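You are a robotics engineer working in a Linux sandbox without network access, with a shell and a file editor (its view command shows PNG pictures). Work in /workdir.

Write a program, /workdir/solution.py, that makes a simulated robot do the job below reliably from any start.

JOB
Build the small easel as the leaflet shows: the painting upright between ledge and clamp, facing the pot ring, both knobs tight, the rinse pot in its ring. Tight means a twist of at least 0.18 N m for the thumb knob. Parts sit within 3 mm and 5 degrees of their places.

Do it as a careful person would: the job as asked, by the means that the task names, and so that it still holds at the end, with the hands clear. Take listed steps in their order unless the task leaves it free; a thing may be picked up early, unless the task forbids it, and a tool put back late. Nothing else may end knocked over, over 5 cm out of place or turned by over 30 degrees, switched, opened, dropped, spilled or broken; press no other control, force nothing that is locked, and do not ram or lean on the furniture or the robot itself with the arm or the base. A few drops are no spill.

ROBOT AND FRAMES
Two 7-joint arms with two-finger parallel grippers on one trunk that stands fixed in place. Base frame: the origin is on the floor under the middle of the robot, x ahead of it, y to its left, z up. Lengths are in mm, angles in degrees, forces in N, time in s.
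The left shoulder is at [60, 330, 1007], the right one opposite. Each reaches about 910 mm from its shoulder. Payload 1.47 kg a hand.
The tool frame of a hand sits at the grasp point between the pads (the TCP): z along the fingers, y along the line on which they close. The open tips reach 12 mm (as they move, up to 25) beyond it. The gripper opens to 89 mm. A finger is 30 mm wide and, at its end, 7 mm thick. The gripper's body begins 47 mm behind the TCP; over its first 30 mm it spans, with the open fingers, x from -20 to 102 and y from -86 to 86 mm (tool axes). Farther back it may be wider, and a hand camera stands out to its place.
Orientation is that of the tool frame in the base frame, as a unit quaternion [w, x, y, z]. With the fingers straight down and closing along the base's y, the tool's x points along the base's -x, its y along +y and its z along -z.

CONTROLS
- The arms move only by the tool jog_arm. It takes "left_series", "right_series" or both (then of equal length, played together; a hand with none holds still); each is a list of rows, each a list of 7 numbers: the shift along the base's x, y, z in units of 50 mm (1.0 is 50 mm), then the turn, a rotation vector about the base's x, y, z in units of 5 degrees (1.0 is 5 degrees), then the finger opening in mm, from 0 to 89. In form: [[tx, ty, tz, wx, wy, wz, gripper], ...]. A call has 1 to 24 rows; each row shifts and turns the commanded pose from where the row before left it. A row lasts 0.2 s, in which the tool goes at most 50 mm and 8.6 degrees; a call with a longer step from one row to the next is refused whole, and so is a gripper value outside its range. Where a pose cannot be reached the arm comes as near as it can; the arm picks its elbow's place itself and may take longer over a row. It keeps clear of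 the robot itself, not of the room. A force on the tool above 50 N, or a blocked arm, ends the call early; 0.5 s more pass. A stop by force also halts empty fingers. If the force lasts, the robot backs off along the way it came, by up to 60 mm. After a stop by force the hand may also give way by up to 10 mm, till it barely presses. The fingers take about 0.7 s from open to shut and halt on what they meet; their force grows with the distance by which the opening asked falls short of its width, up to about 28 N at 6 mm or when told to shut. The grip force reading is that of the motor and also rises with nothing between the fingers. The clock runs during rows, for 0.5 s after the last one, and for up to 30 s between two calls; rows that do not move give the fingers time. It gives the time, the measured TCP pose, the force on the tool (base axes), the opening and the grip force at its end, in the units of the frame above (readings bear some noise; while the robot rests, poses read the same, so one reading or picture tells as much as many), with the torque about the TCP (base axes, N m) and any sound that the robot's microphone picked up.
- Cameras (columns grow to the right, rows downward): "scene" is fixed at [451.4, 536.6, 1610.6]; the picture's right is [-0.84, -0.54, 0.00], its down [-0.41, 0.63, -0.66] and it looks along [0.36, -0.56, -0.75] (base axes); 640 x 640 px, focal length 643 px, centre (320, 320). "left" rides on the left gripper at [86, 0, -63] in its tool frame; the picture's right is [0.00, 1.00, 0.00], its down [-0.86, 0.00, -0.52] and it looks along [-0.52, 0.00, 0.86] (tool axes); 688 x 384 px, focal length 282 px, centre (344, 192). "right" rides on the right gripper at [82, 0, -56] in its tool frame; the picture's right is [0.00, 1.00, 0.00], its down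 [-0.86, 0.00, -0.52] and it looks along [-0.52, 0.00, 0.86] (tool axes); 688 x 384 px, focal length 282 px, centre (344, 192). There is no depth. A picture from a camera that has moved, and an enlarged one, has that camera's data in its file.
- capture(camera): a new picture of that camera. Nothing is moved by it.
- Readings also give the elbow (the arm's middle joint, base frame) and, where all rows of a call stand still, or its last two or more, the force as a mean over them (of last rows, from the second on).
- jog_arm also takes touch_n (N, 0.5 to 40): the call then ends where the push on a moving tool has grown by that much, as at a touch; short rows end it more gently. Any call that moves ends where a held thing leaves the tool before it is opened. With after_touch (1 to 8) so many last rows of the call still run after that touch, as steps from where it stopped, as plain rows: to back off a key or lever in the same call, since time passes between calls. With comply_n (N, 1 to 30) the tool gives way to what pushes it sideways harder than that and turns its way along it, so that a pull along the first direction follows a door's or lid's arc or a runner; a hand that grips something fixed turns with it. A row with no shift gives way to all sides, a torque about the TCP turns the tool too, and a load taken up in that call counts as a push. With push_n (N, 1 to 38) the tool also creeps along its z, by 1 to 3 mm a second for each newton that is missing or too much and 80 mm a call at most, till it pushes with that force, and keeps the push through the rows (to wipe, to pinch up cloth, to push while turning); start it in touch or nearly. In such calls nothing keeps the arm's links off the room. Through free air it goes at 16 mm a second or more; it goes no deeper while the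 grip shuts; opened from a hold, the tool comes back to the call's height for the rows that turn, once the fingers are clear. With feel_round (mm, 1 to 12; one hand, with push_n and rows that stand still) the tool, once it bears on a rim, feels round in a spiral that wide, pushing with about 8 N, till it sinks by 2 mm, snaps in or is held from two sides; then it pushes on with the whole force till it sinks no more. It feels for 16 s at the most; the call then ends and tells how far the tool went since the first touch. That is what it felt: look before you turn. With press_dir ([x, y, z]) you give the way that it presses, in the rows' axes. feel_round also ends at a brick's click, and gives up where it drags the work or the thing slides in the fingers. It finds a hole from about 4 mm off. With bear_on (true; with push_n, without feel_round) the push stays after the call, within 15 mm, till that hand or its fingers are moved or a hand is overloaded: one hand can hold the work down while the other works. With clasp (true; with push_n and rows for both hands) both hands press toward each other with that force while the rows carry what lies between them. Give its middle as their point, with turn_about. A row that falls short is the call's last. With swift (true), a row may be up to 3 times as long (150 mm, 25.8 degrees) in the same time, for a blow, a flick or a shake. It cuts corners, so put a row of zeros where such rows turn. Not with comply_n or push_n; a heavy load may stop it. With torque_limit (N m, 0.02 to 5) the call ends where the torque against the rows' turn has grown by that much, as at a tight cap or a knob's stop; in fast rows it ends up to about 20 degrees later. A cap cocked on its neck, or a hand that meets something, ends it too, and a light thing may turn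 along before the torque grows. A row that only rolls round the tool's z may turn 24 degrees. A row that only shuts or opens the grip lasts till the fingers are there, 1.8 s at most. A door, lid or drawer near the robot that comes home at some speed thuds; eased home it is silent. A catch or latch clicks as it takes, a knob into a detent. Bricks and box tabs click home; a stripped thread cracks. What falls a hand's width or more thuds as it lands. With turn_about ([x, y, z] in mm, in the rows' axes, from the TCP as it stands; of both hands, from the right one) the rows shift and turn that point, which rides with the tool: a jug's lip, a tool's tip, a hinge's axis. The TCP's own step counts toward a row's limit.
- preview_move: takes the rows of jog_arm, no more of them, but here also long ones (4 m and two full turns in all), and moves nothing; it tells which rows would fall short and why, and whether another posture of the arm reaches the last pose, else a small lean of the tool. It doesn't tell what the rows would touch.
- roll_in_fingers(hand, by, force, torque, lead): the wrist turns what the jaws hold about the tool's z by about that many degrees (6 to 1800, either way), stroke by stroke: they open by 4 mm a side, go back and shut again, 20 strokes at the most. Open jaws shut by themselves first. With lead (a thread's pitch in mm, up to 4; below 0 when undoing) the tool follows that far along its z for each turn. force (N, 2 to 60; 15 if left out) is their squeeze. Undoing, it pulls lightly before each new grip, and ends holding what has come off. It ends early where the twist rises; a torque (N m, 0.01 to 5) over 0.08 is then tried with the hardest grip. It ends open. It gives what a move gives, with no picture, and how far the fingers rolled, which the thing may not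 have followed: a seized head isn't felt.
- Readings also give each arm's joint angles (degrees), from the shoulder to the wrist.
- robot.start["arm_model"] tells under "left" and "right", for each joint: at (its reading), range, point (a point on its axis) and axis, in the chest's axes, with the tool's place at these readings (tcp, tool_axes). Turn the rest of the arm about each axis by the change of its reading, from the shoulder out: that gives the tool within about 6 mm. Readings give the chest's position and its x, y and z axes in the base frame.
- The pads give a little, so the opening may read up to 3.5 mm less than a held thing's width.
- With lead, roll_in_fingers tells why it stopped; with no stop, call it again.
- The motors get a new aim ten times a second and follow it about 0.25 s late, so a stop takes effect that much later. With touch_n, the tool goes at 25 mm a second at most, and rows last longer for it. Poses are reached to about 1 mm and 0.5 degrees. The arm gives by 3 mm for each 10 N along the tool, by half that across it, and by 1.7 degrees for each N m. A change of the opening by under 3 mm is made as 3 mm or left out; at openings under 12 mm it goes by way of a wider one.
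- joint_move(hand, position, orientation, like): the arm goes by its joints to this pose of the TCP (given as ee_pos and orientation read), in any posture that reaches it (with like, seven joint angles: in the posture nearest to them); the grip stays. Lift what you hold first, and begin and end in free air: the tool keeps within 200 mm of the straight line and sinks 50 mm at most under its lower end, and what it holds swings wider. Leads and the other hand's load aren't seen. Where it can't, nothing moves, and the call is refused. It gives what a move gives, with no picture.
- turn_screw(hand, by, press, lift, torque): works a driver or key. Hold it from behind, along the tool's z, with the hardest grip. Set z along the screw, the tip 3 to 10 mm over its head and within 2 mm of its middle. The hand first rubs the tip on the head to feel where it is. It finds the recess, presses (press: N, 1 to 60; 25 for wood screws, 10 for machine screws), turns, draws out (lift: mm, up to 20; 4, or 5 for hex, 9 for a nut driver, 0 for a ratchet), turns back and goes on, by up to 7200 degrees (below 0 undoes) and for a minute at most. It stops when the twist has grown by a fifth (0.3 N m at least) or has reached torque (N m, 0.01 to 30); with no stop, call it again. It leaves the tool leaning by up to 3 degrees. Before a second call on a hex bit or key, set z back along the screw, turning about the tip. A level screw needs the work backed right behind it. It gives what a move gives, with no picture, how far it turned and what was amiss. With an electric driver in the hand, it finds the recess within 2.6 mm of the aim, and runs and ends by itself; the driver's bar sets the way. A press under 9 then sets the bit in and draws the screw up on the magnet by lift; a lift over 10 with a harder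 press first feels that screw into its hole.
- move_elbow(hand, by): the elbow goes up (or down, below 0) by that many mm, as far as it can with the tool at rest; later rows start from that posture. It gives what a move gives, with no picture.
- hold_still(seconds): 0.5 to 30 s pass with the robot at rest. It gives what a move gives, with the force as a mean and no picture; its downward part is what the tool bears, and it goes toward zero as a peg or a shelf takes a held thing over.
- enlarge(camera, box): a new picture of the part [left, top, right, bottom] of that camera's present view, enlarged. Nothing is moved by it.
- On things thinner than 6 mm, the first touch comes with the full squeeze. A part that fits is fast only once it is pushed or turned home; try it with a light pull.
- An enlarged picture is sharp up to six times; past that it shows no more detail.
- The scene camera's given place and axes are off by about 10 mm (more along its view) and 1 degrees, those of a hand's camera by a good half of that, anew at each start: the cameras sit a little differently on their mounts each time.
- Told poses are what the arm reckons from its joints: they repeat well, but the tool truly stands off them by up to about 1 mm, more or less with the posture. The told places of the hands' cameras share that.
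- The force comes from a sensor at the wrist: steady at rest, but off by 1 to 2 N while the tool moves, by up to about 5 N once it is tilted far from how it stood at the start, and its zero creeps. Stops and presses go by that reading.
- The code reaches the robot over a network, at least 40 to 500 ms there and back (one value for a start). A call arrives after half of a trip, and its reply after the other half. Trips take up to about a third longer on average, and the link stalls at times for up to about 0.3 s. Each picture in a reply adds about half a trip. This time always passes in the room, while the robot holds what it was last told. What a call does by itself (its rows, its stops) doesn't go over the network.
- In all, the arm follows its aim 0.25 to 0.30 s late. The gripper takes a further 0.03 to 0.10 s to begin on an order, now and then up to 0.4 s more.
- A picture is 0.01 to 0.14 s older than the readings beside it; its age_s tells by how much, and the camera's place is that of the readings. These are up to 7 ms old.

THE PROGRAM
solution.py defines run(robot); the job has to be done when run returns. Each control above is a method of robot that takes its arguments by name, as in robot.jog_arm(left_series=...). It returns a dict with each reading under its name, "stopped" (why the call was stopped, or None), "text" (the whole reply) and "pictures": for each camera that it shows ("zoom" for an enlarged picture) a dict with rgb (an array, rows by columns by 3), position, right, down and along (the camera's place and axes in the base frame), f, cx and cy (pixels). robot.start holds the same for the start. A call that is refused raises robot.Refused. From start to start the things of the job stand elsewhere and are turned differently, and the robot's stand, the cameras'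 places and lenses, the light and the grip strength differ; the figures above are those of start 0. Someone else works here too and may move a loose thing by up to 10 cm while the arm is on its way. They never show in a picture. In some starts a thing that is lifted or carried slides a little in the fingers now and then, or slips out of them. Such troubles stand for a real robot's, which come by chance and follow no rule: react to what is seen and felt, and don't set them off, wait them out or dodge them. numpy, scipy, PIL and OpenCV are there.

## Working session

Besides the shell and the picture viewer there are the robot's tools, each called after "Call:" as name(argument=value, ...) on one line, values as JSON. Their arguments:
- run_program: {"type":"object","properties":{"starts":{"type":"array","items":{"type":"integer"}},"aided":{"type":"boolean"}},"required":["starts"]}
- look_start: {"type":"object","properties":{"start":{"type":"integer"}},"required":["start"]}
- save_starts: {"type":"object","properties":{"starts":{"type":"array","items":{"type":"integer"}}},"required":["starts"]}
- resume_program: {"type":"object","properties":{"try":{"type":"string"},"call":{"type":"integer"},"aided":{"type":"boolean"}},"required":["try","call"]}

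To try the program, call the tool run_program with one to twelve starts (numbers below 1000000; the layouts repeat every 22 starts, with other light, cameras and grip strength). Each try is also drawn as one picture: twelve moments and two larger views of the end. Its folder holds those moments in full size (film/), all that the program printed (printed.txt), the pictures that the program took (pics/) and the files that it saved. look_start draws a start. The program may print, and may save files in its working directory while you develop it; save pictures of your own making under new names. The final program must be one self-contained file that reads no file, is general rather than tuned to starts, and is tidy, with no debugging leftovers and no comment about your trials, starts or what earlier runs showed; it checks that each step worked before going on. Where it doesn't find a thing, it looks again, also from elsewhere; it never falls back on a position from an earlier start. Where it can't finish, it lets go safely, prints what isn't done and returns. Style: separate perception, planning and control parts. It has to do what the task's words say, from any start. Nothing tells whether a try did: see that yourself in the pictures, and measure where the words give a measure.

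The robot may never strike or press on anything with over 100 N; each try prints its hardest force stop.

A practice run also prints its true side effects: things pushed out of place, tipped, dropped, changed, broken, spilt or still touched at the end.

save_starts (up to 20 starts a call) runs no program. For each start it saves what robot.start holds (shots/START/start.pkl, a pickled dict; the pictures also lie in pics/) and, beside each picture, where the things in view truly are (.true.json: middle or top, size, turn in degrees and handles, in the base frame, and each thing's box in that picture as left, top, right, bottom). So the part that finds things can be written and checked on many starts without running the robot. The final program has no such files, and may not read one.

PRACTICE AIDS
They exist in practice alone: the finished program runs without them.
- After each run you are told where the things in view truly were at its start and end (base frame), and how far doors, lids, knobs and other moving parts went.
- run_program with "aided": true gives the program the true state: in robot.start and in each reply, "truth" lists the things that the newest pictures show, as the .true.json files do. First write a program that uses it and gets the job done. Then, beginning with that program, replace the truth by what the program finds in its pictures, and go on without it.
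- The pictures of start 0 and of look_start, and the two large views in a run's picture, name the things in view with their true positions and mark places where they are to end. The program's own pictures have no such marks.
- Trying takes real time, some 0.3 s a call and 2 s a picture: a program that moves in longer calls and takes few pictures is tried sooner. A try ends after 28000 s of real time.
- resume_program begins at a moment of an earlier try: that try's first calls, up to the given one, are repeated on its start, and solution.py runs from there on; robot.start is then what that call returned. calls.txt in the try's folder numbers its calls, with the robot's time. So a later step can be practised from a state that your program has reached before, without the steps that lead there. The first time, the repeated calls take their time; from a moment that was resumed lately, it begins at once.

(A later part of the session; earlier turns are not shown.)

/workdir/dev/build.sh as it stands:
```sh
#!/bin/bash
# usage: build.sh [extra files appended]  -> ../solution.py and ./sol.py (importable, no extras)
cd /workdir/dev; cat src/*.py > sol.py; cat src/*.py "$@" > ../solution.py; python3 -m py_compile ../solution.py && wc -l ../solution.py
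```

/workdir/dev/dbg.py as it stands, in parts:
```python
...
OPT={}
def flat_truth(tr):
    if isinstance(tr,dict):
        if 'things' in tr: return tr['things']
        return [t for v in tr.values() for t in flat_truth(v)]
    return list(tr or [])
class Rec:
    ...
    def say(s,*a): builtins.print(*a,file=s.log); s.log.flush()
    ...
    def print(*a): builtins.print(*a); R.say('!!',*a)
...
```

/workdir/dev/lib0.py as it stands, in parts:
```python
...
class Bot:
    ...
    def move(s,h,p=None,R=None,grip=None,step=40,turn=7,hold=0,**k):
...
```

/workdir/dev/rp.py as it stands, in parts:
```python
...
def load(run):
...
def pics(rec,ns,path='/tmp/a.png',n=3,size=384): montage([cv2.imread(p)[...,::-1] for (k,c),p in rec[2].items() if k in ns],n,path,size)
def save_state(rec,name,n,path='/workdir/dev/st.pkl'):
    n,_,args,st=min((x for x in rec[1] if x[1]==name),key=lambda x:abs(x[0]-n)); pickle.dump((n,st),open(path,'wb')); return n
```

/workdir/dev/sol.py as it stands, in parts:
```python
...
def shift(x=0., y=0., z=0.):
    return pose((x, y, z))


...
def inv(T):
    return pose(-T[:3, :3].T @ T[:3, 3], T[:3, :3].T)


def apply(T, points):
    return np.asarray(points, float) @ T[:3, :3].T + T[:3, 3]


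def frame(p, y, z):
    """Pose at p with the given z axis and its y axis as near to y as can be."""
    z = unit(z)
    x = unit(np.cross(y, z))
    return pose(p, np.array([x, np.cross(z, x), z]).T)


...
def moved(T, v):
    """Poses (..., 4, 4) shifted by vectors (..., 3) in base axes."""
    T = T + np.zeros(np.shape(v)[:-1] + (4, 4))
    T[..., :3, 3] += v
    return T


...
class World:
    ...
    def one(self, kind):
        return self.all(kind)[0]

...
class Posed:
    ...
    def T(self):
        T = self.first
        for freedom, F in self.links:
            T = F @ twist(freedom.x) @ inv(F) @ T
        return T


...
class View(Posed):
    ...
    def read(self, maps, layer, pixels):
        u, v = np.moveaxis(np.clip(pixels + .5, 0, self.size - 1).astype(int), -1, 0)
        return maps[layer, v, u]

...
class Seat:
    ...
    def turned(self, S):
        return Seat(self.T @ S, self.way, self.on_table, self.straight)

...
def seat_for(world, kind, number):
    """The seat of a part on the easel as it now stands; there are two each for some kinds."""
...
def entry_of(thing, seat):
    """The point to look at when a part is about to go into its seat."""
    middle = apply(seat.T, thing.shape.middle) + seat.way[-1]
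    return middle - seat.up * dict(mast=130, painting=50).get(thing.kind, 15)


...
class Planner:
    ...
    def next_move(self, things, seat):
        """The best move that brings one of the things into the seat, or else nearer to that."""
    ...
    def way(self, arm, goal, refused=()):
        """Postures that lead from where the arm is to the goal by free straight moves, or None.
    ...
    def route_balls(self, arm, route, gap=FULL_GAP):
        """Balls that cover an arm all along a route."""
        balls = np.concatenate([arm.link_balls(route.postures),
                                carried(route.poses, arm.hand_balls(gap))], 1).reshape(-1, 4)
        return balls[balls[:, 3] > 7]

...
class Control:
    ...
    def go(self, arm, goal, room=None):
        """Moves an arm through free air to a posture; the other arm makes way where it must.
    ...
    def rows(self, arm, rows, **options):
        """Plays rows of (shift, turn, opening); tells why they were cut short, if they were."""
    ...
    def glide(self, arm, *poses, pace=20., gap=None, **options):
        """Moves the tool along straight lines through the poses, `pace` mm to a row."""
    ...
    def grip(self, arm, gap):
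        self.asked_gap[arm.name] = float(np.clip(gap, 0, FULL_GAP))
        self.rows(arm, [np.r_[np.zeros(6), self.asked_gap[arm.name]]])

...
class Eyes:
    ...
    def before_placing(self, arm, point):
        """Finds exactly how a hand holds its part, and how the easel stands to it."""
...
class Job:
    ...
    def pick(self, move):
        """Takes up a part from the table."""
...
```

```bash
cd /workdir/runs; awk '/== mount knob 0 call 253/,/== mount knob 1 call 338/' 014_start0/log.txt | grep -v "^#" | cut -c1-330; echo; awk '/== mount knob 1 call 348/,/== recover call 376/' 014_start0/log.txt | grep -v "^#" | cut -c1-400
```

```text
== mount knob 0 call 253 t=484
  254 joint r [-20.  37.  21.  54.  65.  99. -68.] dq1 t=491 p [662.5, -176.6, 1237.3] F [0.7, -0.5, 0.6] g 40.2  
  255 joint r [-20.  52.  21.  64.  65.  99. -68.] dq1 t=492 p [678.5, -170.6, 1038.9] F [0.6, -0.3, 1.0] g 40.2  
  256 joint l [  7.  33.   2.  96.  -2.  51. -98.] dq1 t=495 p [645.0, 235.1, 823.9] F [-0.2, 0.4, 0.2] g 66.3  
  257 jog_a l (1, [0.0, 0.0, 0.0, 0.0, 0.0, 0.0, 51.0])   t=496 p [644.8, 235.2, 823.7] F [-0.2, 0.4, 0.3] g 51.1  
  258 capture left
  259 capture scene
  260 jog_a l (3, [0.1, -0.5, -27.6, -0.0, -0.2, -0.2, 51.0]) touch_n=8   t=500 p [644.3, 234.3, 796.3] F [0.1, 0.1, 0.0] g 51.1  
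  261 jog_a l (2, [0.6, 0.4, -27.7, -0.0, -0.2, -0.1, 51.0]) touch_n=8   t=502 p [645.0, 235.3, 768.8] F [0.0, 0.4, -0.1] g 51.1  
  262 jog_a l (1, [0.0, 0.0, 0.0, 0.0, 0.0, 0.0, 0.0])   t=504 p [645.6, 234.2, 768.2] F [0.1, 0.2, 0.0] g 0.0  
  263 jog_a l (1, [0.0, 0.0, 0.0, 0.0, 0.0, 0.0, 51.0])   t=505 p [645.0, 235.3, 768.6] F [-0.1, 0.3, 0.0] g 51.1  
  264 jog_a l (7, [-0.1, -0.6, 55.0, 0.0, 0.2, 0.2, 51.0])   t=507 p [645.2, 234.6, 823.3] F [-0.1, 0.3, 0.1] g 51.1  
!! Trouble: the knob could not be gripped
== recover call 264 t=507
== find_missing None call 264 t=507
== mount knob 0 call 264 t=507
  265 joint l [  7.  33.   2.  97.  -1.  51. -97.] dq2 t=510 p [644.7, 233.5, 823.8] F [0.2, 0.5, 0.0] g 51.1  
  266 jog_a l (1, [0.0, 0.0, 0.0, 0.0, 0.0, 0.0, 51.0])   t=511 p [644.8, 233.6, 823.8] F [0.2, 0.6, -0.1] g 51.1  
  267 capture left
  268 capture scene
!! Trouble: the knob lies elsewhere
== recover call 268 t=511
== find_missing None call 268 t=511
== mount knob 0 call 268 t=511
  269 joint l [   9.   23.   -3.  111.    2.   46. -102.] dq1 t=516 p [595.9, 269.2, 823.8] F [0.5, 0.7, 0.0] g 51.1  
  270 jog_a l (1, [0.0, 0.0, 0.0, 0.0, 0.0, 0.0, 51.0])   t=517 p [595.8, 269.2, 823.4] F [0.1, 0.5, -0.2] g 51.1  
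  271 capture left
  272 capture scene
  273 jog_a l (3, [-0.4, 0.6, -27.3, 0.0, 0.2, 0.2, 51.0]) touch_n=8   t=521 p [595.6, 270.1, 796.3] F [-0.1, 0.1, 0.1] g 51.1  
  274 jog_a l (2, [-0.2, -0.3, -27.7, 0.1, 0.1, -0.4, 51.0]) touch_n=8   t=523 p [595.0, 269.9, 768.8] F [0.2, 0.2, -0.1] g 51.1  
  275 jog_a l (1, [0.0, 0.0, 0.0, 0.0, 0.0, 0.0, 0.0])   t=524 p [594.9, 269.8, 768.8] F [0.3, 0.1, -0.1] g 29.2  
  276 jog_a l (6, [0.5, -0.0, 54.8, -0.0, 0.0, 0.2, 0.0])   t=526 p [595.3, 269.6, 823.3] F [0.1, 0.4, -0.3] g 29.2  
  277 joint l [  24.   23.    4.   68.    5.   81. -128.] dq1 t=528 p [598.6, 25.3, 1095.7] F [0.4, -0.2, 0.1] g 29.2  
  278 joint l [  24.   30.    4.   63.    5.   79. -128.] dq1 t=530 p [624.3, 11.4, 1068.6] F [0.9, -0.7, 0.4] g 29.2  
  279 capture left
  280 enlarge right
  281 enlarge scene
  282 jog_a l (1, [-0.8, 1.3, 0.1, 0.7, -1.7, 0.1, 0.0])   t=533 p [623.1, 13.9, 1066.5] F [0.8, -0.3, 0.2] g 29.2  
  283 jog_a l (3, [1.6, -4.0, -13.5, 0.2, -0.2, 0.1, 0.0])   t=535 p [625.0, 9.9, 1053.3] F [0.5, 0.0, 0.1] g 29.2  
  284 jog_a l (2, [1.4, -3.8, -21.9, -0.1, 0.2, 0.1, 0.0]) touch_n=6.0   t=537 p [625.7, 8.2, 1046.0] F [0.5, 0.2, 0.4] g 29.2 STOP stopped in row 2 (left hand): the force on the tool changed by as much as was asked; the commanded pose now li 
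  285 roll_ l by=1080 lead=1 torque=0.24   t=554 p [626.4, 8.6, 1042.3] F [0.7, -0.1, 0.0] g 0.0 STOP the grip shut on nothing ['heard: thud', 'fingers rolled: 30.0', 'strokes: 1']
  286 jog_a l (1, [0.0, 0.0, 0.0, 0.0, 0.0, 0.0, 43.0])   t=556 p [626.3, 8.6, 1042.3] F [0.8, -0.1, 0.0] g 42.5  
  287 jog_a l (6, [-4.9, 11.2, 63.8, 0.0, 0.0, 0.0, 43.0])   t=559 p [622.4, 20.3, 1106.2] F [0.7, -0.3, 0.3] g 42.5  
  288 capture left
  289 enlarge right
  290 enlarge scene
!! Trouble: the knob is not seen in its place
== recover call 290 t=559
== find_missing None call 290 t=559
  291 joint l [ -11.   -3.  -26.  116.   40.   76. -110.] dq2 t=564 p [494.3, 480.3, 1030.8] F [2.1, -1.2, 0.6] g 42.5  
  292 capture left
  293 joint r [-21. -27.  -2. 138.  27.  39. -27.] dq0 t=568 p [491.4, -470.0, 1070.4] F [0.5, 0.4, 0.0] g 40.2  
  294 capture right
  295 joint l [-10.  12.  10. 113.  58.  57. -80.] dq0 t=571 p [612.8, 193.6, 967.7] F [2.1, -1.3, 0.6] g 42.5  
  296 capture left
  297 joint r [ -29.   -4.    4.  131.   48.   59. -113.] dq4 t=574 p [511.6, -391.7, 950.0] F [0.7, -0.2, 0.2] g 40.2  
  298 capture right
  299 capture scene
  300 joint l [-16.   1.  19. 129.  87.   9. -65.] dq9 t=581 p [625.5, 339.8, 968.4] F [1.8, -1.5, 1.3] g 42.5  
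  301 capture left
  302 joint r [ 34.  25. -14.  87. -48.  65.  68.] dq2 t=586 p [697.8, -223.6, 1027.2] F [0.8, 0.5, 0.2] g 40.2  
  303 capture right
  304 joint l [  -9.   42.   10.   69.   46.   72. -132.] dq4 t=589 p [729.4, 185.4, 969.0] F [2.2, -1.0, 0.4] g 42.5  
  305 capture left
  306 joint r [  15.    4.   -8.  127. -101.    2.   72.] dq2 t=592 p [606.2, -186.8, 958.4] F [0.7, 0.4, -0.2] g 40.2  
  307 capture right
  308 capture scene
== mount knob 0 call 308 t=592
  309 joint r [ -3.  44.  10.  72.   6.  40. -61.] dq0 t=601 p [808.0, -253.7, 906.8] F [0.8, -0.1, 0.1] g 40.2  
  310 joint r [-21.  52.  22.  64.  64.  98. -68.] dq1 t=603 p [677.6, -170.8, 1037.0] F [1.1, -1.1, 0.9] g 40.2  
  311 joint l [  7.  47.   3.  71.  -2.  61. -88.] dq1 t=606 p [716.7, 224.7, 823.0] F [0.5, 0.1, 0.1] g 42.5  
  312 jog_a l (1, [0.0, 0.0, 0.0, 0.0, 0.0, 0.0, 51.0])   t=607 p [716.4, 224.5, 823.4] F [0.2, 0.2, -0.4] g 51.5  
  313 capture left
  314 capture scene
  315 jog_a l (3, [-0.5, -0.9, -27.4, -0.0, 0.2, 0.0, 51.0]) touch_n=8   t=611 p [715.4, 223.1, 796.0] F [0.1, 0.3, -0.1] g 51.5  
  316 jog_a l (2, [0.5, 0.4, -27.5, 0.3, -0.3, 0.0, 51.0]) touch_n=8   t=613 p [715.8, 223.3, 768.5] F [-0.3, 0.3, -0.3] g 51.5  
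  317 jog_a l (1, [0.0, 0.0, 0.0, 0.0, 0.0, 0.0, 0.0])   t=614 p [716.2, 223.7, 768.5] F [0.2, 0.3, -0.1] g 28.1  
  318 jog_a l (6, [-0.3, -0.1, 55.0, -0.0, 0.0, 0.0, 0.0])   t=616 p [715.6, 223.9, 823.8] F [0.4, 0.0, -0.4] g 28.1  
  319 joint l [  18.   27.   -2.   63.    9.   83. -135.] dq2 t=618 p [651.6, 115.3, 1085.2] F [0.6, -0.3, 0.2] g 28.1  
  320 joint l [  24.   29.    5.   63.    5.   79. -128.] dq1 t=620 p [624.6, 12.3, 1066.3] F [0.9, 0.3, -0.1] g 28.1  
  321 capture left
  322 enlarge right
  323 enlarge scene
  324 jog_a l (2, [-0.6, 0.4, 0.4, 1.5, -3.1, 0.7, 0.0])   t=623 p [623.7, 13.4, 1067.0] F [0.7, -0.5, 0.1] g 28.1  
  325 capture left
  326 enlarge right
  327 enlarge scene
  328 jog_a l (1, [-0.6, -1.0, -0.4, -0.1, -0.3, 0.1, 0.0])   t=627 p [623.4, 11.9, 1066.3] F [0.9, -0.4, 0.1] g 28.1  
  329 jog_a l (3, [0.9, -2.3, -15.5, 0.3, 0.0, -0.3, 0.0])   t=628 p [623.3, 9.8, 1050.2] F [0.8, -0.1, 0.2] g 28.1  
  330 jog_a l (2, [2.7, -4.0, -21.0, -0.1, 0.5, 0.2, 0.0]) touch_n=6.0   t=630 p [624.8, 8.3, 1044.5] F [0.8, -0.5, -1.3] g 27.3 STOP stopped in row 2 (left hand): the force on the tool changed by as much as was asked; the commanded pose now li 
  331 roll_ l by=1080 lead=1 torque=0.24   t=692 p [624.4, 8.7, 1043.8] F [0.8, 0.0, 0.0] g 41.7  ['fingers rolled: 930.0', 'strokes: 6']
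  332 roll_ l by=1080 lead=1 torque=0.24   t=755 p [622.8, 8.2, 1042.9] F [0.3, -0.1, 0.0] g 41.7  ['fingers rolled: 910.0', 'strokes: 6']
  333 roll_ l by=1080 lead=1 torque=0.24   t=790 p [623.0, 7.9, 1044.5] F [0.3, -0.3, 0.0] g 42.1 STOP the twist at the wrist rose to the torque asked for ['fingers rolled: 310.0', 'strokes: 4']
  334 jog_a l (1, [0.0, 0.0, 0.0, 0.0, 0.0, 0.0, 43.0])   t=791 p [623.0, 7.9, 1044.5] F [0.4, -0.3, 0.0] g 42.1  
  335 jog_a l (6, [-4.8, 11.2, 63.8, 0.0, 0.0, 0.0, 43.0])   t=793 p [617.6, 19.1, 1108.5] F [0.6, -0.1, 0.0] g 42.1  
  336 capture left
  337 enlarge right
  338 enlarge scene
== mount knob 1 call 338 t=793

== mount knob 1 call 348 t=811
  349 joint r [  6. -16.  11.  97.  15.  62.  20.] dq0 t=818 p [528.1, -130.2, 1280.1] F [0.8, -0.2, -0.3] g 40.2  
  350 joint r [-47.  11.  21. 120.  74.  98. -85.] dq5 t=821 p [524.6, -287.3, 1061.0] F [1.2, -0.7, 0.8] g 40.2  
  351 joint l [ -5.  12.   1. 128.  -0.  40. -98.] dq2 t=826 p [525.7, 362.3, 823.3] F [0.0, 0.1, -0.4] g 42.1  
  352 jog_a l (1, [0.0, 0.0, 0.0, 0.0, 0.0, 0.0, 51.0])   t=828 p [525.6, 362.3, 823.3] F [0.0, 0.0, -0.4] g 51.1  
  353 capture left
  354 capture scene
  355 jog_a l (3, [-0.0, 0.2, -27.2, 0.1, 0.2, 0.0, 51.0]) touch_n=8   t=831 p [525.5, 363.4, 796.3] F [0.1, 0.3, 0.1] g 51.1  
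  356 jog_a l (2, [0.1, -0.9, -27.7, -0.3, -0.2, 0.0, 51.0]) touch_n=8   t=833 p [525.6, 362.1, 768.3] F [0.0, 0.4, -0.2] g 51.1  
  357 jog_a l (1, [0.0, 0.0, 0.0, 0.0, 0.0, 0.0, 0.0])   t=834 p [525.4, 362.0, 768.3] F [0.1, 0.4, -0.1] g 29.2  
  358 jog_a l (6, [0.2, 0.5, 55.3, 0.2, -0.0, 0.0, 0.0])   t=837 p [525.7, 362.4, 823.4] F [-0.1, 0.2, -0.1] g 29.2  
  359 joint l [  5.   7.  10. 103.   1.  35. -92.] dq3 t=839 p [679.5, 177.2, 1088.7] F [1.0, -1.0, 0.7] g 29.2  
  360 joint l [  33.   13.    3.   87.    5.   70. -120.] dq2 t=842 p [523.1, -30.6, 1065.9] F [0.6, -0.3, -0.3] g 29.2  
  361 capture left
  362 enlarge right
  363 enlarge scene
  364 jog_a l (2, [-3.9, -4.2, 5.3, -0.4, 1.4, -0.2, 0.0])   t=846 p [518.6, -36.3, 1071.4] F [0.6, 0.3, -0.3] g 29.2  
  365 capture left
  366 enlarge right
  367 enlarge scene
  368 jog_a l (1, [0.4, 1.1, -0.2, -0.4, 0.6, -0.4, 0.0])   t=850 p [518.2, -34.9, 1071.0] F [0.6, -0.2, -0.2] g 29.2  
  369 jog_a l (3, [2.1, -3.1, -15.5, 0.2, -0.3, 0.1, 0.0])   t=852 p [520.5, -38.1, 1055.7] F [0.3, 0.1, 0.1] g 29.2  
  370 jog_a l (2, [1.5, -3.7, -21.8, -0.1, 0.3, 0.2, 0.0]) touch_n=6.0   t=854 p [522.1, -39.7, 1045.6] F [0.7, 0.4, 0.7] g 29.2 STOP stopped in row 2 (left hand): the force on the tool changed by as much as was asked; the commanded pose now li 
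  371 roll_ l by=1080 lead=1 torque=0.24   t=872 p [522.9, -38.9, 1043.0] F [0.6, -0.2, -0.2] g 0.0 STOP the grip shut on nothing ['heard: thud, thud', 'fingers rolled: 40.0', 'strokes: 1']
  372 jog_a l (1, [0.0, 0.0, 0.0, 0.0, 0.0, 0.0, 43.0])   t=873 p [522.9, -38.9, 1043.0] F [0.8, -0.1, -0.2] g 43.3  
  373 jog_a l (6, [-5.1, 11.8, 63.7, 0.0, 0.0, 0.0, 43.0])   t=875 p [517.3, -27.4, 1106.0] F [0.7, -0.3, -0.1] g 43.3  
  374 capture left
  375 enlarge right
  376 enlarge scene
!! Trouble: the knob is not seen in its place
== recover call 376 t=875
```

```bash
cd /workdir/runs; for s in 7 13; do echo "=== $s"; awk '/== mount knob 0/,/== mount pot/' 014_start$s/log.txt | grep -E "roll_|lower|touch_n=6|before_placing|after_placing|^!!|^==" | cut -c1-220; done; grep -n -i "roll\|knob" 012_start6/*.txt 011_start6/*.txt | cut -c1-260 | head -50
```

```text
=== 7
== mount knob 0 call 252 t=471
# before_placing knob [ 634.7    2.5 1047.2] err [-0.3  0.5 -0.8] yaw 20.0/-53.0 tilt 11.4/11 | bas:0.93/198 cla:0.74/144 led:0.95/111 pai:0.89/101 mas:0.76/85 rai:0.88/155 mas:0.83/18 spa:1.00/2 spa:1.00/17 kno:0.69/43 
  270 jog_a l (2, [1.1, -4.1, -21.3, 0.1, -0.1, -0.0, 0.0]) touch_n=6.0   t=504 p [636.9, 1.8, 1042.4] F [0.7, -0.1, 0.7] g 28.4 STOP stopped in row 2 (left hand): the force on the tool changed by as much as was asked; t
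# lower height 3.7 lateral [ 0.1 -0.8] cpu 0.0
  271 roll_ l by=1080 lead=1 torque=0.24   t=569 p [633.3, 0.7, 1039.9] F [0.3, -0.5, 0.0] g 42.8  ['fingers rolled: 1080.0', 'strokes: 7']
  272 roll_ l by=1080 lead=1 torque=0.24   t=630 p [631.9, 3.1, 1037.9] F [0.3, -0.4, 0.3] g 41.6  ['fingers rolled: 930.0', 'strokes: 6']
  273 roll_ l by=1080 lead=1 torque=0.24   t=656 p [633.3, 2.9, 1038.5] F [0.6, -0.5, 0.1] g 41.6 STOP the twist at the wrist rose to the torque asked for ['fingers rolled: 148.0', 'strokes: 3']
# after_placing True knob [ 633.6   -3.2 1016.9] err [ 1.6 -0.2 -0.1] yaw 20.7/-79.0 tilt 11.0/11 | bas:0.87/128 cla:0.48/101 led:0.89/53 pai:0.46/39 mas:0.38/30 rai:0.66/99 mas:0.00/0 spa:0.00/0 spa:1.00/17 kno:0.70/100
== mount knob 1 call 278 t=659
# before_placing knob [ 529.   -37.7 1046. ] err [ 0.   0.3 -1. ] yaw 20.5/-88.0 tilt 10.6/10 | bas:0.90/150 cla:0.70/236 led:0.92/114 pai:0.70/79 mas:0.92/31 rai:0.87/205 mas:0.80/66 spa:1.00/19 spa:1.00/17 kno:0.79/100
  296 jog_a l (2, [1.6, -3.8, -21.2, -0.3, -0.2, -0.0, 0.0]) touch_n=6.0   t=689 p [530.9, -37.6, 1043.1] F [0.3, -0.1, 0.1] g 27.6 STOP stopped in row 2 (left hand): the force on the tool changed by as much as was asked
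# lower height 6.0 lateral [ 0.2 -0.3] cpu 0.0
  297 roll_ l by=1080 lead=1 torque=0.24   t=754 p [529.4, -37.4, 1040.4] F [0.3, -0.4, 0.2] g 42.0  ['fingers rolled: 1080.0', 'strokes: 7']
  298 roll_ l by=1080 lead=1 torque=0.24   t=813 p [529.4, -38.3, 1037.8] F [0.5, 0.0, 0.4] g 42.0  ['fingers rolled: 940.0', 'strokes: 6']
  299 roll_ l by=1080 lead=1 torque=0.24   t=838 p [529.3, -37.2, 1037.4] F [0.3, -0.3, -0.2] g 41.6 STOP the twist at the wrist rose to the torque asked for ['fingers rolled: 145.0', 'strokes: 3']
# after_placing True knob [ 530.7  -41.1 1016.8] err [ 0.7 -0.1 -0.2] yaw 20.3/-114.0 tilt 10.9/11 | bas:0.90/227 cla:0.75/240 led:0.97/144 pai:0.86/102 mas:0.91/31 rai:0.85/208 mas:0.80/38 spa:1.00/17 kno:0.59/126 spa:1
== mount pot 0 call 304 t=841
=== 13
== mount knob 0 call 238 t=440
# before_placing knob [ 634.2   -4.5 1047.3] err [0.2 0.5 1.3] yaw 19.4/-92.0 tilt 11.5/12 | bas:0.92/159 cla:0.98/191 led:0.97/120 pai:0.97/86 mas:0.92/73 rai:0.93/206 mas:0.89/44 spa:1.00/21 spa:0.96/21 kno:0.26/113 cp
  256 jog_a l (2, [1.5, -3.6, -22.1, 0.4, 0.1, 0.1, 0.0]) touch_n=6.0   t=471 p [635.0, -7.8, 1043.0] F [-0.2, 0.1, 0.9] g 27.6 STOP stopped in row 2 (left hand): the force on the tool changed by as much as was asked; th
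# lower height 5.6 lateral [0.3 0.2] cpu 0.0
  257 roll_ l by=1080 lead=1 torque=0.24   t=534 p [633.4, -6.2, 1042.2] F [-0.4, -0.2, 0.2] g 41.6  ['fingers rolled: 930.0', 'strokes: 6']
  258 roll_ l by=1080 lead=1 torque=0.24   t=597 p [631.3, -6.5, 1041.4] F [-0.4, 0.0, 0.3] g 41.6  ['fingers rolled: 900.0', 'strokes: 6']
  259 roll_ l by=1080 lead=1 torque=0.24   t=634 p [631.3, -6.9, 1042.1] F [-0.1, -0.3, 0.2] g 41.6 STOP the twist at the wrist rose to the torque asked for ['fingers rolled: 332.0', 'strokes: 4']
# after_placing True knob [ 634.3  -12.  1018.3] err [ 0.3 -0.   0.3] yaw 20.0/-114.0 tilt 11.7/11 | bas:0.93/166 cla:0.89/156 led:0.95/136 pai:0.96/80 mas:0.95/33 rai:0.93/178 mas:0.86/44 kno:0.81/126 spa:1.00/21 spa:1.
== mount knob 1 call 264 t=637
  277 jog_a l (2, [-0.1, -0.2, -37.9, -0.0, 0.1, -0.1, 0.0]) touch_n=6.0   t=662 p [533.1, 47.5, 770.9] F [0.0, 0.1, 1.0] g 27.6 STOP stopped in row 2 (left hand): the force on the tool changed by as much as was asked; t
# lower height -0.1 lateral [0.8 0.6] cpu 0.0
== mount knob 1 call 279 t=665
# before_placing knob [ 528.2  -44.3 1049.4] err [ 0.2 -0.3  1.4] yaw -70.0/178.0 tilt 11.2/12 | bas:0.89/218 cla:0.87/270 led:1.00/159 pai:0.83/136 mas:0.97/33 rai:0.90/235 mas:0.85/87 kno:0.79/133 spa:1.00/21 spa:1.00/
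  298 jog_a l (2, [0.8, -4.1, -22.4, 0.3, -0.0, -0.2, 0.0]) touch_n=6.0   t=695 p [530.0, -44.8, 1042.4] F [0.4, 0.2, 0.9] g 27.2 STOP stopped in row 2 (left hand): the force on the tool changed by as much as was asked; 
# lower height 5.9 lateral [-0.5  0.4] cpu 0.0
  299 roll_ l by=1080 lead=1 torque=0.24   t=757 p [528.0, -43.7, 1040.3] F [-0.4, 0.1, 0.6] g 41.6  ['fingers rolled: 930.0', 'strokes: 6']
  300 roll_ l by=1080 lead=1 torque=0.24   t=820 p [527.9, -44.2, 1039.3] F [-0.3, 0.0, 0.4] g 41.6  ['fingers rolled: 910.0', 'strokes: 6']
  301 roll_ l by=1080 lead=1 torque=0.24   t=858 p [528.0, -45.4, 1039.3] F [-0.3, 0.1, 0.5] g 41.6 STOP the twist at the wrist rose to the torque asked for ['fingers rolled: 322.0', 'strokes: 4']
# after_placing True knob [ 531.3  -49.5 1018.1] err [ 0.3 -0.5  1.1] yaw 19.2/163.0 tilt 10.2/11 | bas:0.92/234 cla:0.92/266 led:0.98/188 pai:0.93/110 mas:0.91/33 rai:0.95/221 mas:0.93/40 kno:0.73/84 spa:1.00/21 spa:0.9
== mount pot 0 call 306 t=861
012_start6/calls.txt:182:182 408.2 s roll_in_fingers
012_start6/calls.txt:184:184 468.9 s roll_in_fingers
012_start6/calls.txt:186:186 513.5 s roll_in_fingers
012_start6/log.txt:104:## pick knob left gap 29.6 tool z [-0. -0. -1.] None
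012_start6/log.txt:117:## hover knob believed [ 535.   -52.9 1031. ] true ([536.0, -53.0, 1032.0], -155.0, 11)
012_start6/log.txt:121:## state knob_on call 180 t 346.4
012_start6/log.txt:123:182 roll_in_fingers {'hand': 'left', 'by': 1080, 'lead': 1, 'torque': 0.25}  t=408.2 None
012_start6/log.txt:124:     {'ee_pos': [533.8, -52.0, 1042.6], 'wrist_force': [-0.1, -0.3, 0.4], 'ft_torque': [0.07, -0.01, 0.02], 'finger_gap': 44.8, 'finger_force': 0.0} ['fingers rolled: 940.0', 'strokes: 6']
012_start6/log.txt:125:##  roll {'by': 1080, 'lead': 1, 'torque': 0.25} [ 533.8  -52.  1042.6] 44.8 ['fingers rolled: 940.0', 'strokes: 6']
012_start6/log.txt:127:184 roll_in_fingers {'hand': 'left', 'by': 1080, 'lead': 1, 'torque': 0.25}  t=468.9 None
012_start6/log.txt:128:     {'ee_pos': [533.7, -53.8, 1040.8], 'wrist_force': [0.0, -0.2, 0.4], 'ft_torque': [0.05, 0.0, 0.01], 'finger_gap': 44.8, 'finger_force': 0.1} ['fingers rolled: 920.0', 'strokes: 6']
012_start6/log.txt:129:##  roll {'by': 1080, 'lead': 1, 'torque': 0.25} [ 533.7  -53.8 1040.8] 44.8 ['fingers rolled: 920.0', 'strokes: 6']
012_start6/log.txt:131:186 roll_in_fingers {'hand': 'left', 'by': 1080, 'lead': 1, 'torque': 0.25}  t=513.5 the twist at the wrist rose to the torque asked for
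012_start6/log.txt:132:     {'ee_pos': [534.1, -53.5, 1040.4], 'wrist_force': [0.1, -0.4, 0.5], 'ft_torque': [0.08, 0.01, 0.01], 'finger_gap': 44.8, 'finger_force': 0.0} ['fingers rolled: 362.0', 'strokes: 5']
012_start6/log.txt:133:##  roll {'by': 1080, 'lead': 1, 'torque': 0.25} [ 534.1  -53.5 1040.4] 44.8 ['fingers rolled: 362.0', 'strokes: 5', 'stopped: the twist at the wrist rose to the torque asked for']
012_start6/log.txt:140:## after knob seat [ 536.1  -56.  1018.1] true ([535.0, -58.0, 1017.0], 138.0, 11)
012_start6/log.txt:141:## state knob1 call 190 t None
012_start6/printed.txt:16:pick knob left gap 29.6 tool z [-0. -0. -1.] None
012_start6/printed.txt:17:hover knob believed [ 535.   -52.9 1031. ] true ([536.0, -53.0, 1032.0], -155.0, 11)
012_start6/printed.txt:19:state knob_on call 180 t 346.4
012_start6/printed.txt:20: roll {'by': 1080, 'lead': 1, 'torque': 0.25} [ 533.8  -52.  1042.6] 44.8 ['fingers rolled: 940.0', 'strokes: 6']
012_start6/printed.txt:21: roll {'by': 1080, 'lead': 1, 'torque': 0.25} [ 533.7  -53.8 1040.8] 44.8 ['fingers rolled: 920.0', 'strokes: 6']
012_start6/printed.txt:22: roll {'by': 1080, 'lead': 1, 'torque': 0.25} [ 534.1  -53.5 1040.4] 44.8 ['fingers rolled: 362.0', 'strokes: 5', 'stopped: the twist at the wrist rose to the torque asked for']
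012_start6/printed.txt:23:after knob seat [ 536.1  -56.  1018.1] true ([535.0, -58.0, 1017.0], 138.0, 11)
012_start6/printed.txt:24:state knob1 call 190 t None
```

```bash
cd /workdir/dev; cat > t5.py <<'E'
from rp import *
rec=load('014_start0')
print(rec[0][285][2]['text'])
print(rec[0][331][2]['text'])
print(rec[0][284][2]['text'])
for n in (281,323,327,338):
    tr=flat_truth(rec[0][n][2].get('truth'))
    for t in tr:
        if t['name'] in('thumb knob','easel mast'): print(n,t)
pics(rec,[279,280,281,321,322,326],n=3)
E
python3 t5.py
```

```text
time: 554.3
left_ee_pos: [626.4, 8.6, 1042.3]
left_orientation: [0.077, 0.995, -0.039, 0.055]
left_wrist_force: [0.7, -0.1, 0.0]
left_mean force: [0.72, -0.1, 0.04]
left_ft_torque: [0.01, 0.09, 0.0]
left_finger_gap: 0.0
left_finger_force: 22.6
left_joint angles: [36.4, 29.0, -12.8, 68.7, 12.1, 73.9, 18.8]
left_elbow: [217.0, 228.0, 1239.1]
right_ee_pos: [678.4, -170.7, 1038.5]
right_orientation: [0.66, -0.644, -0.336, -0.195]
right_wrist_force: [0.9, -0.7, 1.1]
right_mean force: [0.81, -0.84, 1.11]
right_ft_torque: [-0.12, -0.02, 0.11]
right_finger_gap: 40.2
right_finger_force: 0.0
right_joint angles: [-20.4, 52.6, 21.8, 63.3, 64.4, 98.4, -67.4]
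right_elbow: [313.0, -403.1, 1145.9]
chest position: [-0.0, -0.2, 1006.9]
chest axes: [[1.0, 0.0, 0.0], [0.0, 1.0, 0.0], [0.0, 0.0, 1.0]]
heard: thud
fingers rolled: 30.0
strokes: 1
stopped: the grip shut on nothing
time: 692.0
left_ee_pos: [624.4, 8.7, 1043.8]
left_orientation: [0.069, 0.043, 0.994, -0.075]
left_wrist_force: [0.8, 0.0, 0.0]
left_mean force: [0.74, -0.12, 0.21]
left_ft_torque: [-0.01, 0.09, -0.02]
left_finger_gap: 41.7
left_finger_force: 0.0
left_joint angles: [8.2, 29.0, 28.9, 71.9, -10.7, 71.1, -149.9]
left_elbow: [237.0, 278.8, 1241.1]
right_ee_pos: [677.8, -170.9, 1037.8]
right_orientation: [0.661, -0.643, -0.337, -0.192]
right_wrist_force: [0.8, -0.7, 1.3]
right_mean force: [0.97, -0.59, 1.41]
right_ft_torque: [-0.16, -0.02, 0.09]
right_finger_gap: 40.2
right_finger_force: 0.1
right_joint angles: [-21.4, 53.0, 23.6, 63.3, 63.1, 98.0, -67.2]
right_elbow: [312.2, -406.1, 1145.1]
chest position: [-0.0, -0.2, 1006.9]
chest axes: [[1.0, 0.0, 0.0], [0.0, 1.0, 0.0], [0.0, 0.0, 1.0]]
fingers rolled: 930.0
strokes: 6
time: 536.7
left_ee_pos: [625.7, 8.2, 1046.0]
left_orientation: [0.036, -0.218, 0.971, -0.089]
left_wrist_force: [0.5, 0.2, 0.4]
left_ft_torque: [-0.02, 0.1, -0.02]
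left_finger_gap: 29.2
left_finger_force: 27.5
left_joint angles: [24.2, 28.0, 5.4, 69.2, 2.5, 72.9, -126.4]
left_elbow: [226.0, 249.9, 1241.0]
right_ee_pos: [678.4, -170.7, 1038.5]
right_orientation: [0.66, -0.644, -0.336, -0.195]
right_wrist_force: [0.8, -0.4, 1.4]
right_ft_torque: [-0.18, -0.03, 0.1]
right_finger_gap: 40.2
right_finger_force: 0.0
right_joint angles: [-20.4, 52.6, 21.8, 63.3, 64.4, 98.4, -67.4]
right_elbow: [313.0, -403.1, 1145.9]
left joints allow a turn about the tool's z of: [50.0, -320.0]
chest position: [-0.0, -0.2, 1006.9]
chest axes: [[1.0, 0.0, 0.0], [0.0, 1.0, 0.0], [0.0, 0.0, 1.0]]
stopped in row 2 (left hand): the force on the tool changed by as much as was asked; the commanded pose now lies on the row's line, as far along as the tool got
281 {'name': 'easel mast', 'centre': [538.0, -65.0, 889.0], 'size': [16.0, 16.0, 261.0], 'yaw': -155.0, 'tilt': 11, 'foot_top_z': [760.0, 1019.0]}
281 {'name': 'easel mast', 'centre': [638.0, -19.0, 889.0], 'size': [16.0, 16.0, 261.0], 'yaw': -65.0, 'tilt': 11, 'foot_top_z': [760.0, 1019.0]}
281 {'name': 'thumb knob', 'centre': [716.0, 224.0, 749.0], 'size': [30.0, 30.0, 18.0], 'yaw': -81.0, 'tilt': 0, 'foot_top_z': [740.0, 758.0]}
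281 {'name': 'thumb knob', 'centre': [626.0, 9.0, 1048.0], 'size': [30.0, 30.0, 18.0], 'yaw': -146.0, 'tilt': 11, 'foot_top_z': [1036.0, 1060.0]}
323 {'name': 'easel mast', 'centre': [538.0, -65.0, 889.0], 'size': [16.0, 16.0, 261.0], 'yaw': -155.0, 'tilt': 11, 'foot_top_z': [760.0, 1019.0]}
323 {'name': 'easel mast', 'centre': [637.0, -19.0, 889.0], 'size': [16.0, 16.0, 261.0], 'yaw': -65.0, 'tilt': 11, 'foot_top_z': [760.0, 1019.0]}
323 {'name': 'thumb knob', 'centre': [626.0, 9.0, 1047.0], 'size': [30.0, 30.0, 18.0], 'yaw': -138.0, 'tilt': 11, 'foot_top_z': [1035.0, 1060.0]}
323 {'name': 'thumb knob', 'centre': [526.0, 366.0, 749.0], 'size': [30.0, 30.0, 18.0], 'yaw': 121.0, 'tilt': 180, 'foot_top_z': [740.0, 758.0]}
327 {'name': 'easel mast', 'centre': [538.0, -65.0, 889.0], 'size': [16.0, 16.0, 261.0], 'yaw': -155.0, 'tilt': 11, 'foot_top_z': [760.0, 1019.0]}
327 {'name': 'easel mast', 'centre': [637.0, -19.0, 889.0], 'size': [16.0, 16.0, 261.0], 'yaw': -65.0, 'tilt': 11, 'foot_top_z': [760.0, 1019.0]}
327 {'name': 'thumb knob', 'centre': [626.0, 10.0, 1048.0], 'size': [30.0, 30.0, 18.0], 'yaw': -137.0, 'tilt': 11, 'foot_top_z': [1036.0, 1060.0]}
327 {'name': 'thumb knob', 'centre': [526.0, 366.0, 749.0], 'size': [30.0, 30.0, 18.0], 'yaw': 121.0, 'tilt': 180, 'foot_top_z': [740.0, 758.0]}
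338 {'name': 'easel mast', 'centre': [537.0, -66.0, 889.0], 'size': [16.0, 16.0, 261.0], 'yaw': -155.0, 'tilt': 11, 'foot_top_z': [760.0, 1019.0]}
338 {'name': 'easel mast', 'centre': [637.0, -19.0, 889.0], 'size': [16.0, 16.0, 261.0], 'yaw': -65.0, 'tilt': 11, 'foot_top_z': [760.0, 1019.0]}
338 {'name': 'thumb knob', 'centre': [626.0, 4.0, 1017.0], 'size': [30.0, 30.0, 18.0], 'yaw': -157.0, 'tilt': 11, 'foot_top_z': [1006.0, 1029.0]}
338 {'name': 'thumb knob', 'centre': [526.0, 366.0, 749.0], 'size': [30.0, 30.0, 18.0], 'yaw': 121.0, 'tilt': 180, 'foot_top_z': [740.0, 758.0]}
```

View /tmp/a.png

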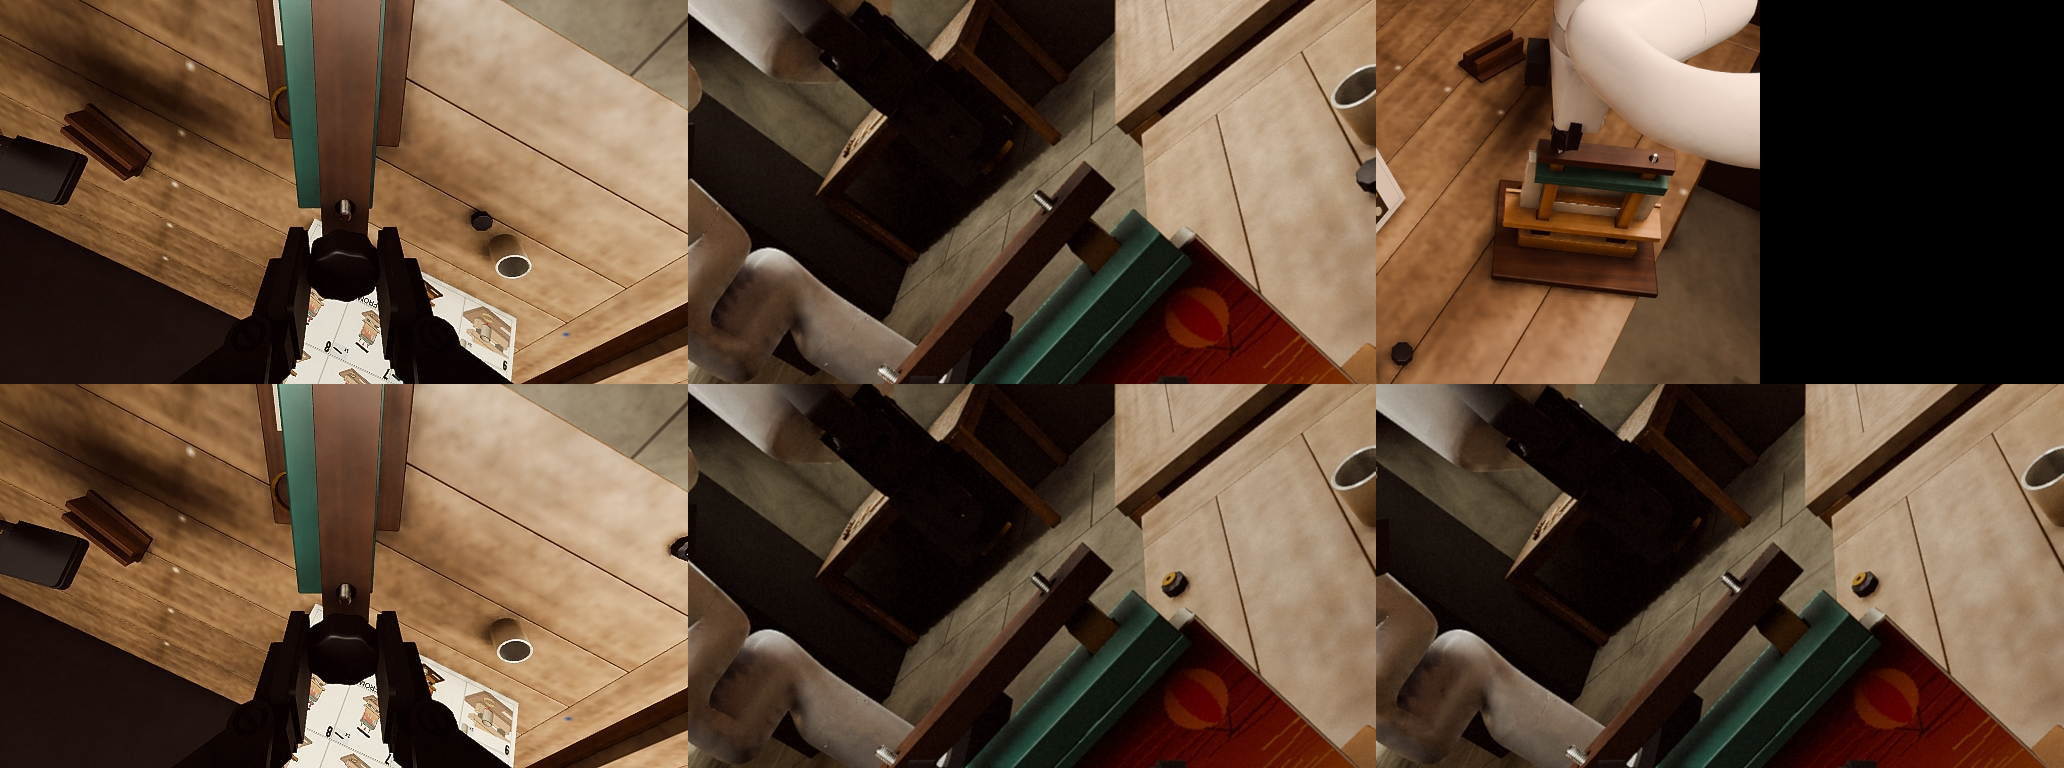

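```bash
cd /workdir/dev; python3 - <<'E'
from rp import *
rec=load('014_start0'); print(save_state(rec,'before_placing',278))
E
cat > x2.py <<'E'
OPT['resume']='/workdir/dev/st.pkl'
def main(j):
    R=j.control.robot; c=j.control; W=j.world; arm=W.arms['left']; k=arm.held
    def seat(): 
        s=seat_for(W,'knob',0); return s.turned(inv(s.T)@frame(s.T[:3,3],k.T[:3,1],s.T[:3,2]))
    def h(): 
        s=seat(); return apply(inv(s.T),k.T[:3,3]).round(2).tolist()
    def roll(by,**o):
        n=int(abs(by)/20)+1
        return c.rows(arm,[np.r_[0,0,0,arm.T[:3,2]*by/n,0]]*n,turn_about=(k.T[:3,3]-arm.T[:3,3]).tolist(),**o)
    def pull(tag):
        a=arm.T; r=c.glide(arm,moved(arm.T,seat().up*5),touch_n=4); R.say('##',tag,'pull',bool(r),h(),arm.force,arm.gap); return bool(r)
    roll(-230); R.say('## q',arm.q)
    for _ in range(2):
        j.eyes.before_placing(arm,entry_of(k,seat())); s=seat()
        c.glide(arm,moved(s.T@inv(arm.in_hand),s.way[0]),pace=6)
    B=W.one('base').T
    for d in [(4,0),(2.5,0),(-2.5,0),(0,2.5),(0,-2.5),(1.5,0),(-1.5,0),(0,1.5),(0,-1.5),(0,0)]:
        s=seat(); v=B[:3,0]*d[0]+np.cross(s.up,B[:3,0])*d[1]; g=moved(s.T@inv(arm.in_hand),v)
        c.glide(arm,moved(g,s.up*13),pace=4); 
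        c.glide(arm,g,touch_n=4,pace=1.5); a=h(),arm.force
        c.rows(arm,[np.zeros(7)]*5,push_n=5,press_dir=(-s.up).tolist())
        R.say('##',d,a,'pushed',h(),arm.force,arm.gap)
        if pull(d): break
    for n in range(5):
        s=seat(); c.glide(arm,s.T@inv(arm.in_hand),touch_n=4,pace=1.5)
        roll(45,push_n=4); R.say('## rolled',45*(n+1),h(),arm.force,arm.gap,arm.q)
        pull(n)
    j.eyes.before_placing(arm,entry_of(k,seat()))
OPT['main']=main
E
./build.sh dbg.py x2.py
```

```text
278
2266 ../solution.py
```

Call:
resume_program(try="014_start0", call=278, aided=true)

```text
start 0: the program ran to its end; ended at 534 s after 1 calls; force stops 0; side effects: none; picture: runs/015_start0/film.png
truly, at the start (base frame, mm): easel base middle [721.0, -96.0, 769.0], turned -83.0 degrees; easel mast middle [709.0, 83.0, 748.0], turned -94.0 degrees; spacer block middle [592.0, 213.0, 753.0], turned -94.0 degrees; easel mast middle [659.0, -267.0, 748.0], turned -91.0 degrees; spacer block middle [527.0, 209.0, 753.0], turned -88.0 degrees; canvas ledge middle [670.0, 155.0, 750.0], turned 0.0 degrees; balloon painting middle [929.0, -385.0, 813.0], turned -110.0 degrees; canvas clamp middle [645.0, -334.0, 750.0], turned 5.0 degrees; head rail middle [700.0, -462.0, 747.0], turned 2.0 degrees; rinse pot middle [741.0, 288.0, 765.0], turned -65.0 degrees; thumb knob middle [716.0, 224.0, 749.0], turned -81.0 degrees; thumb knob middle [645.0, 235.0, 749.0], turned -103.0 degrees
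truly, at the end (base frame, mm): easel base middle [605.0, -80.0, 769.0], turned 25.0 degrees; easel mast middle [538.0, -65.0, 889.0], turned -155.0 degrees; spacer block middle [544.0, -80.0, 807.0], turned -65.0 degrees; easel mast middle [637.0, -19.0, 889.0], turned -65.0 degrees; spacer block middle [644.0, -33.0, 807.0], turned -65.0 degrees; canvas ledge middle [596.0, -59.0, 832.0], turned 25.0 degrees; balloon painting middle [593.0, -56.0, 901.0], turned 25.0 degrees; canvas clamp middle [584.0, -35.0, 966.0], turned 25.0 degrees; head rail middle [579.0, -22.0, 1002.0], turned 25.0 degrees; rinse pot middle [741.0, 288.0, 765.0], turned -65.0 degrees; thumb knob middle [716.0, 224.0, 749.0], turned -81.0 degrees; thumb knob middle [646.0, 235.0, 749.0], turned -103.0 degrees; canvas stand middle [914.0, -380.0, 760.0], turned -109.0 degrees
n c.rows(arm,[np.r_[0,0,0,arm.T[:3,2]*by/n,0]]*n,turn_about=(k.T[:3,3]-arm.T[:3,3]).tolist(),**o)
           ~~~~~~^^^^^^^^^^^^^^^^^^^^^^^^^^^^^^^^^^^^^^^^^^^^^^^^^^^^^^^^^^^^^^^^^^^^^^^^^^^^^^^^^^^^^^^^^
  File "solution.py", line 1661, in rows
    reply = self.call("jog_arm", **{arm.name + "_series": series}, **options)
  File "solution.py", line 1616, in call
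    raise Trouble(f"the {arm.held.kind} slipped out of the {arm.name} hand")
<run_path>.Trouble: the knob slipped out of the left hand
```

```bash
cd /workdir/runs; d=$(ls -d 015*); cat $d/log.txt | cut -c1-260
```

```text
  279 jog_a l (12, [0.0, 0.0, 0.0, -17.0, 39.8, 225.9, 0.0]) turn_about=[2.137397859480984, -5.004273040109519, -28.389279126665997]   t=533 p [624.5, 13.0, 1067.0] F [0.8, -0.1, 0.1] g 0.0  
Traceback (most recent call last):
  File "solution.py", line 2233, in run
    try: (OPT.get('main') or Job.run)(j)
         ~~~~~~~~~~~~~~~~~~~~~~~~~~~~^^^
  File "solution.py", line 2249, in main
    roll(-230); R.say('## q',arm.q)
    ~~~~^^^^^^
  File "solution.py", line 2246, in roll
    return c.rows(arm,[np.r_[0,0,0,arm.T[:3,2]*by/n,0]]*n,turn_about=(k.T[:3,3]-arm.T[:3,3]).tolist(),**o)
           ~~~~~~^^^^^^^^^^^^^^^^^^^^^^^^^^^^^^^^^^^^^^^^^^^^^^^^^^^^^^^^^^^^^^^^^^^^^^^^^^^^^^^^^^^^^^^^^
  File "solution.py", line 1661, in rows
    reply = self.call("jog_arm", **{arm.name + "_series": series}, **options)
  File "solution.py", line 1616, in call
    raise Trouble(f"the {arm.held.kind} slipped out of the {arm.name} hand")
<run_path>.Trouble: the knob slipped out of the left hand

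END t=533 cpu 1 mem 86
```

```bash
cd /workdir/dev; python3 - <<'E'
s=open('x2.py').read()
s=s.replace("    def seat(): \n","""    arm.held=None; k.T=shift(645.5,235,740); c.grip(arm,50)
    s0=seat_for(W,'knob',0); move=j.planner.next_move([k],s0); assert move.arm is arm
    c.glide(arm,j.pick(move),pace=10); c.go(arm,move.place.postures[0],j.planner.route_balls(arm,move.place))
    def seat(): \n""")
open('x2.py','w').write(s)
E
./build.sh dbg.py x2.py
```

```text
2269 ../solution.py
```

Call:
resume_program(try="014_start0", call=278, aided=true)

```text
start 0: the program ran to its end; ended at 552 s after 11 calls; force stops 0; side effects: none; picture: runs/016_start0/film.png
truly, at the start (base frame, mm): easel base middle [721.0, -96.0, 769.0], turned -83.0 degrees; easel mast middle [709.0, 83.0, 748.0], turned -94.0 degrees; spacer block middle [592.0, 213.0, 753.0], turned -94.0 degrees; easel mast middle [659.0, -267.0, 748.0], turned -91.0 degrees; spacer block middle [527.0, 209.0, 753.0], turned -88.0 degrees; canvas ledge middle [670.0, 155.0, 750.0], turned 0.0 degrees; balloon painting middle [929.0, -385.0, 813.0], turned -110.0 degrees; canvas clamp middle [645.0, -334.0, 750.0], turned 5.0 degrees; head rail middle [700.0, -462.0, 747.0], turned 2.0 degrees; rinse pot middle [741.0, 288.0, 765.0], turned -65.0 degrees; thumb knob middle [716.0, 224.0, 749.0], turned -81.0 degrees; thumb knob middle [645.0, 235.0, 749.0], turned -103.0 degrees
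truly, at the end (base frame, mm): easel base middle [605.0, -80.0, 769.0], turned 25.0 degrees; easel mast middle [538.0, -65.0, 889.0], turned -155.0 degrees; spacer block middle [544.0, -80.0, 807.0], turned -65.0 degrees; easel mast middle [637.0, -19.0, 889.0], turned -65.0 degrees; spacer block middle [644.0, -33.0, 807.0], turned -65.0 degrees; canvas ledge middle [596.0, -59.0, 832.0], turned 25.0 degrees; balloon painting middle [593.0, -56.0, 901.0], turned 25.0 degrees; canvas clamp middle [584.0, -35.0, 966.0], turned 25.0 degrees; head rail middle [579.0, -22.0, 1002.0], turned 25.0 degrees; rinse pot middle [741.0, 288.0, 765.0], turned -65.0 degrees; thumb knob middle [716.0, 224.0, 749.0], turned -81.0 degrees; thumb knob middle [598.0, 269.0, 749.0], turned -103.0 degrees; leaflet middle [960.0, 208.0, 873.0], turned -90.0 degrees; canvas stand middle [914.0, -380.0, 760.0], turned -109.0 degrees
Traceback (most recent call last):
  File "solution.py", line 2233, in run
    try: (OPT.get('main') or Job.run)(j)
         ~~~~~~~~~~~~~~~~~~~~~~~~~~~~^^^
  File "solution.py", line 2242, in main
    c.glide(arm,j.pick(move),pace=10); c.go(arm,move.place.postures[0],j.planner.route_balls(arm,move.place))
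                ~~~~~~^^^^^^
  File "solution.py", line 1969, in pick
    raise Trouble(f"the {thing.kind} could not be gripped")
<run_path>.Trouble: the knob could not be gripped
```

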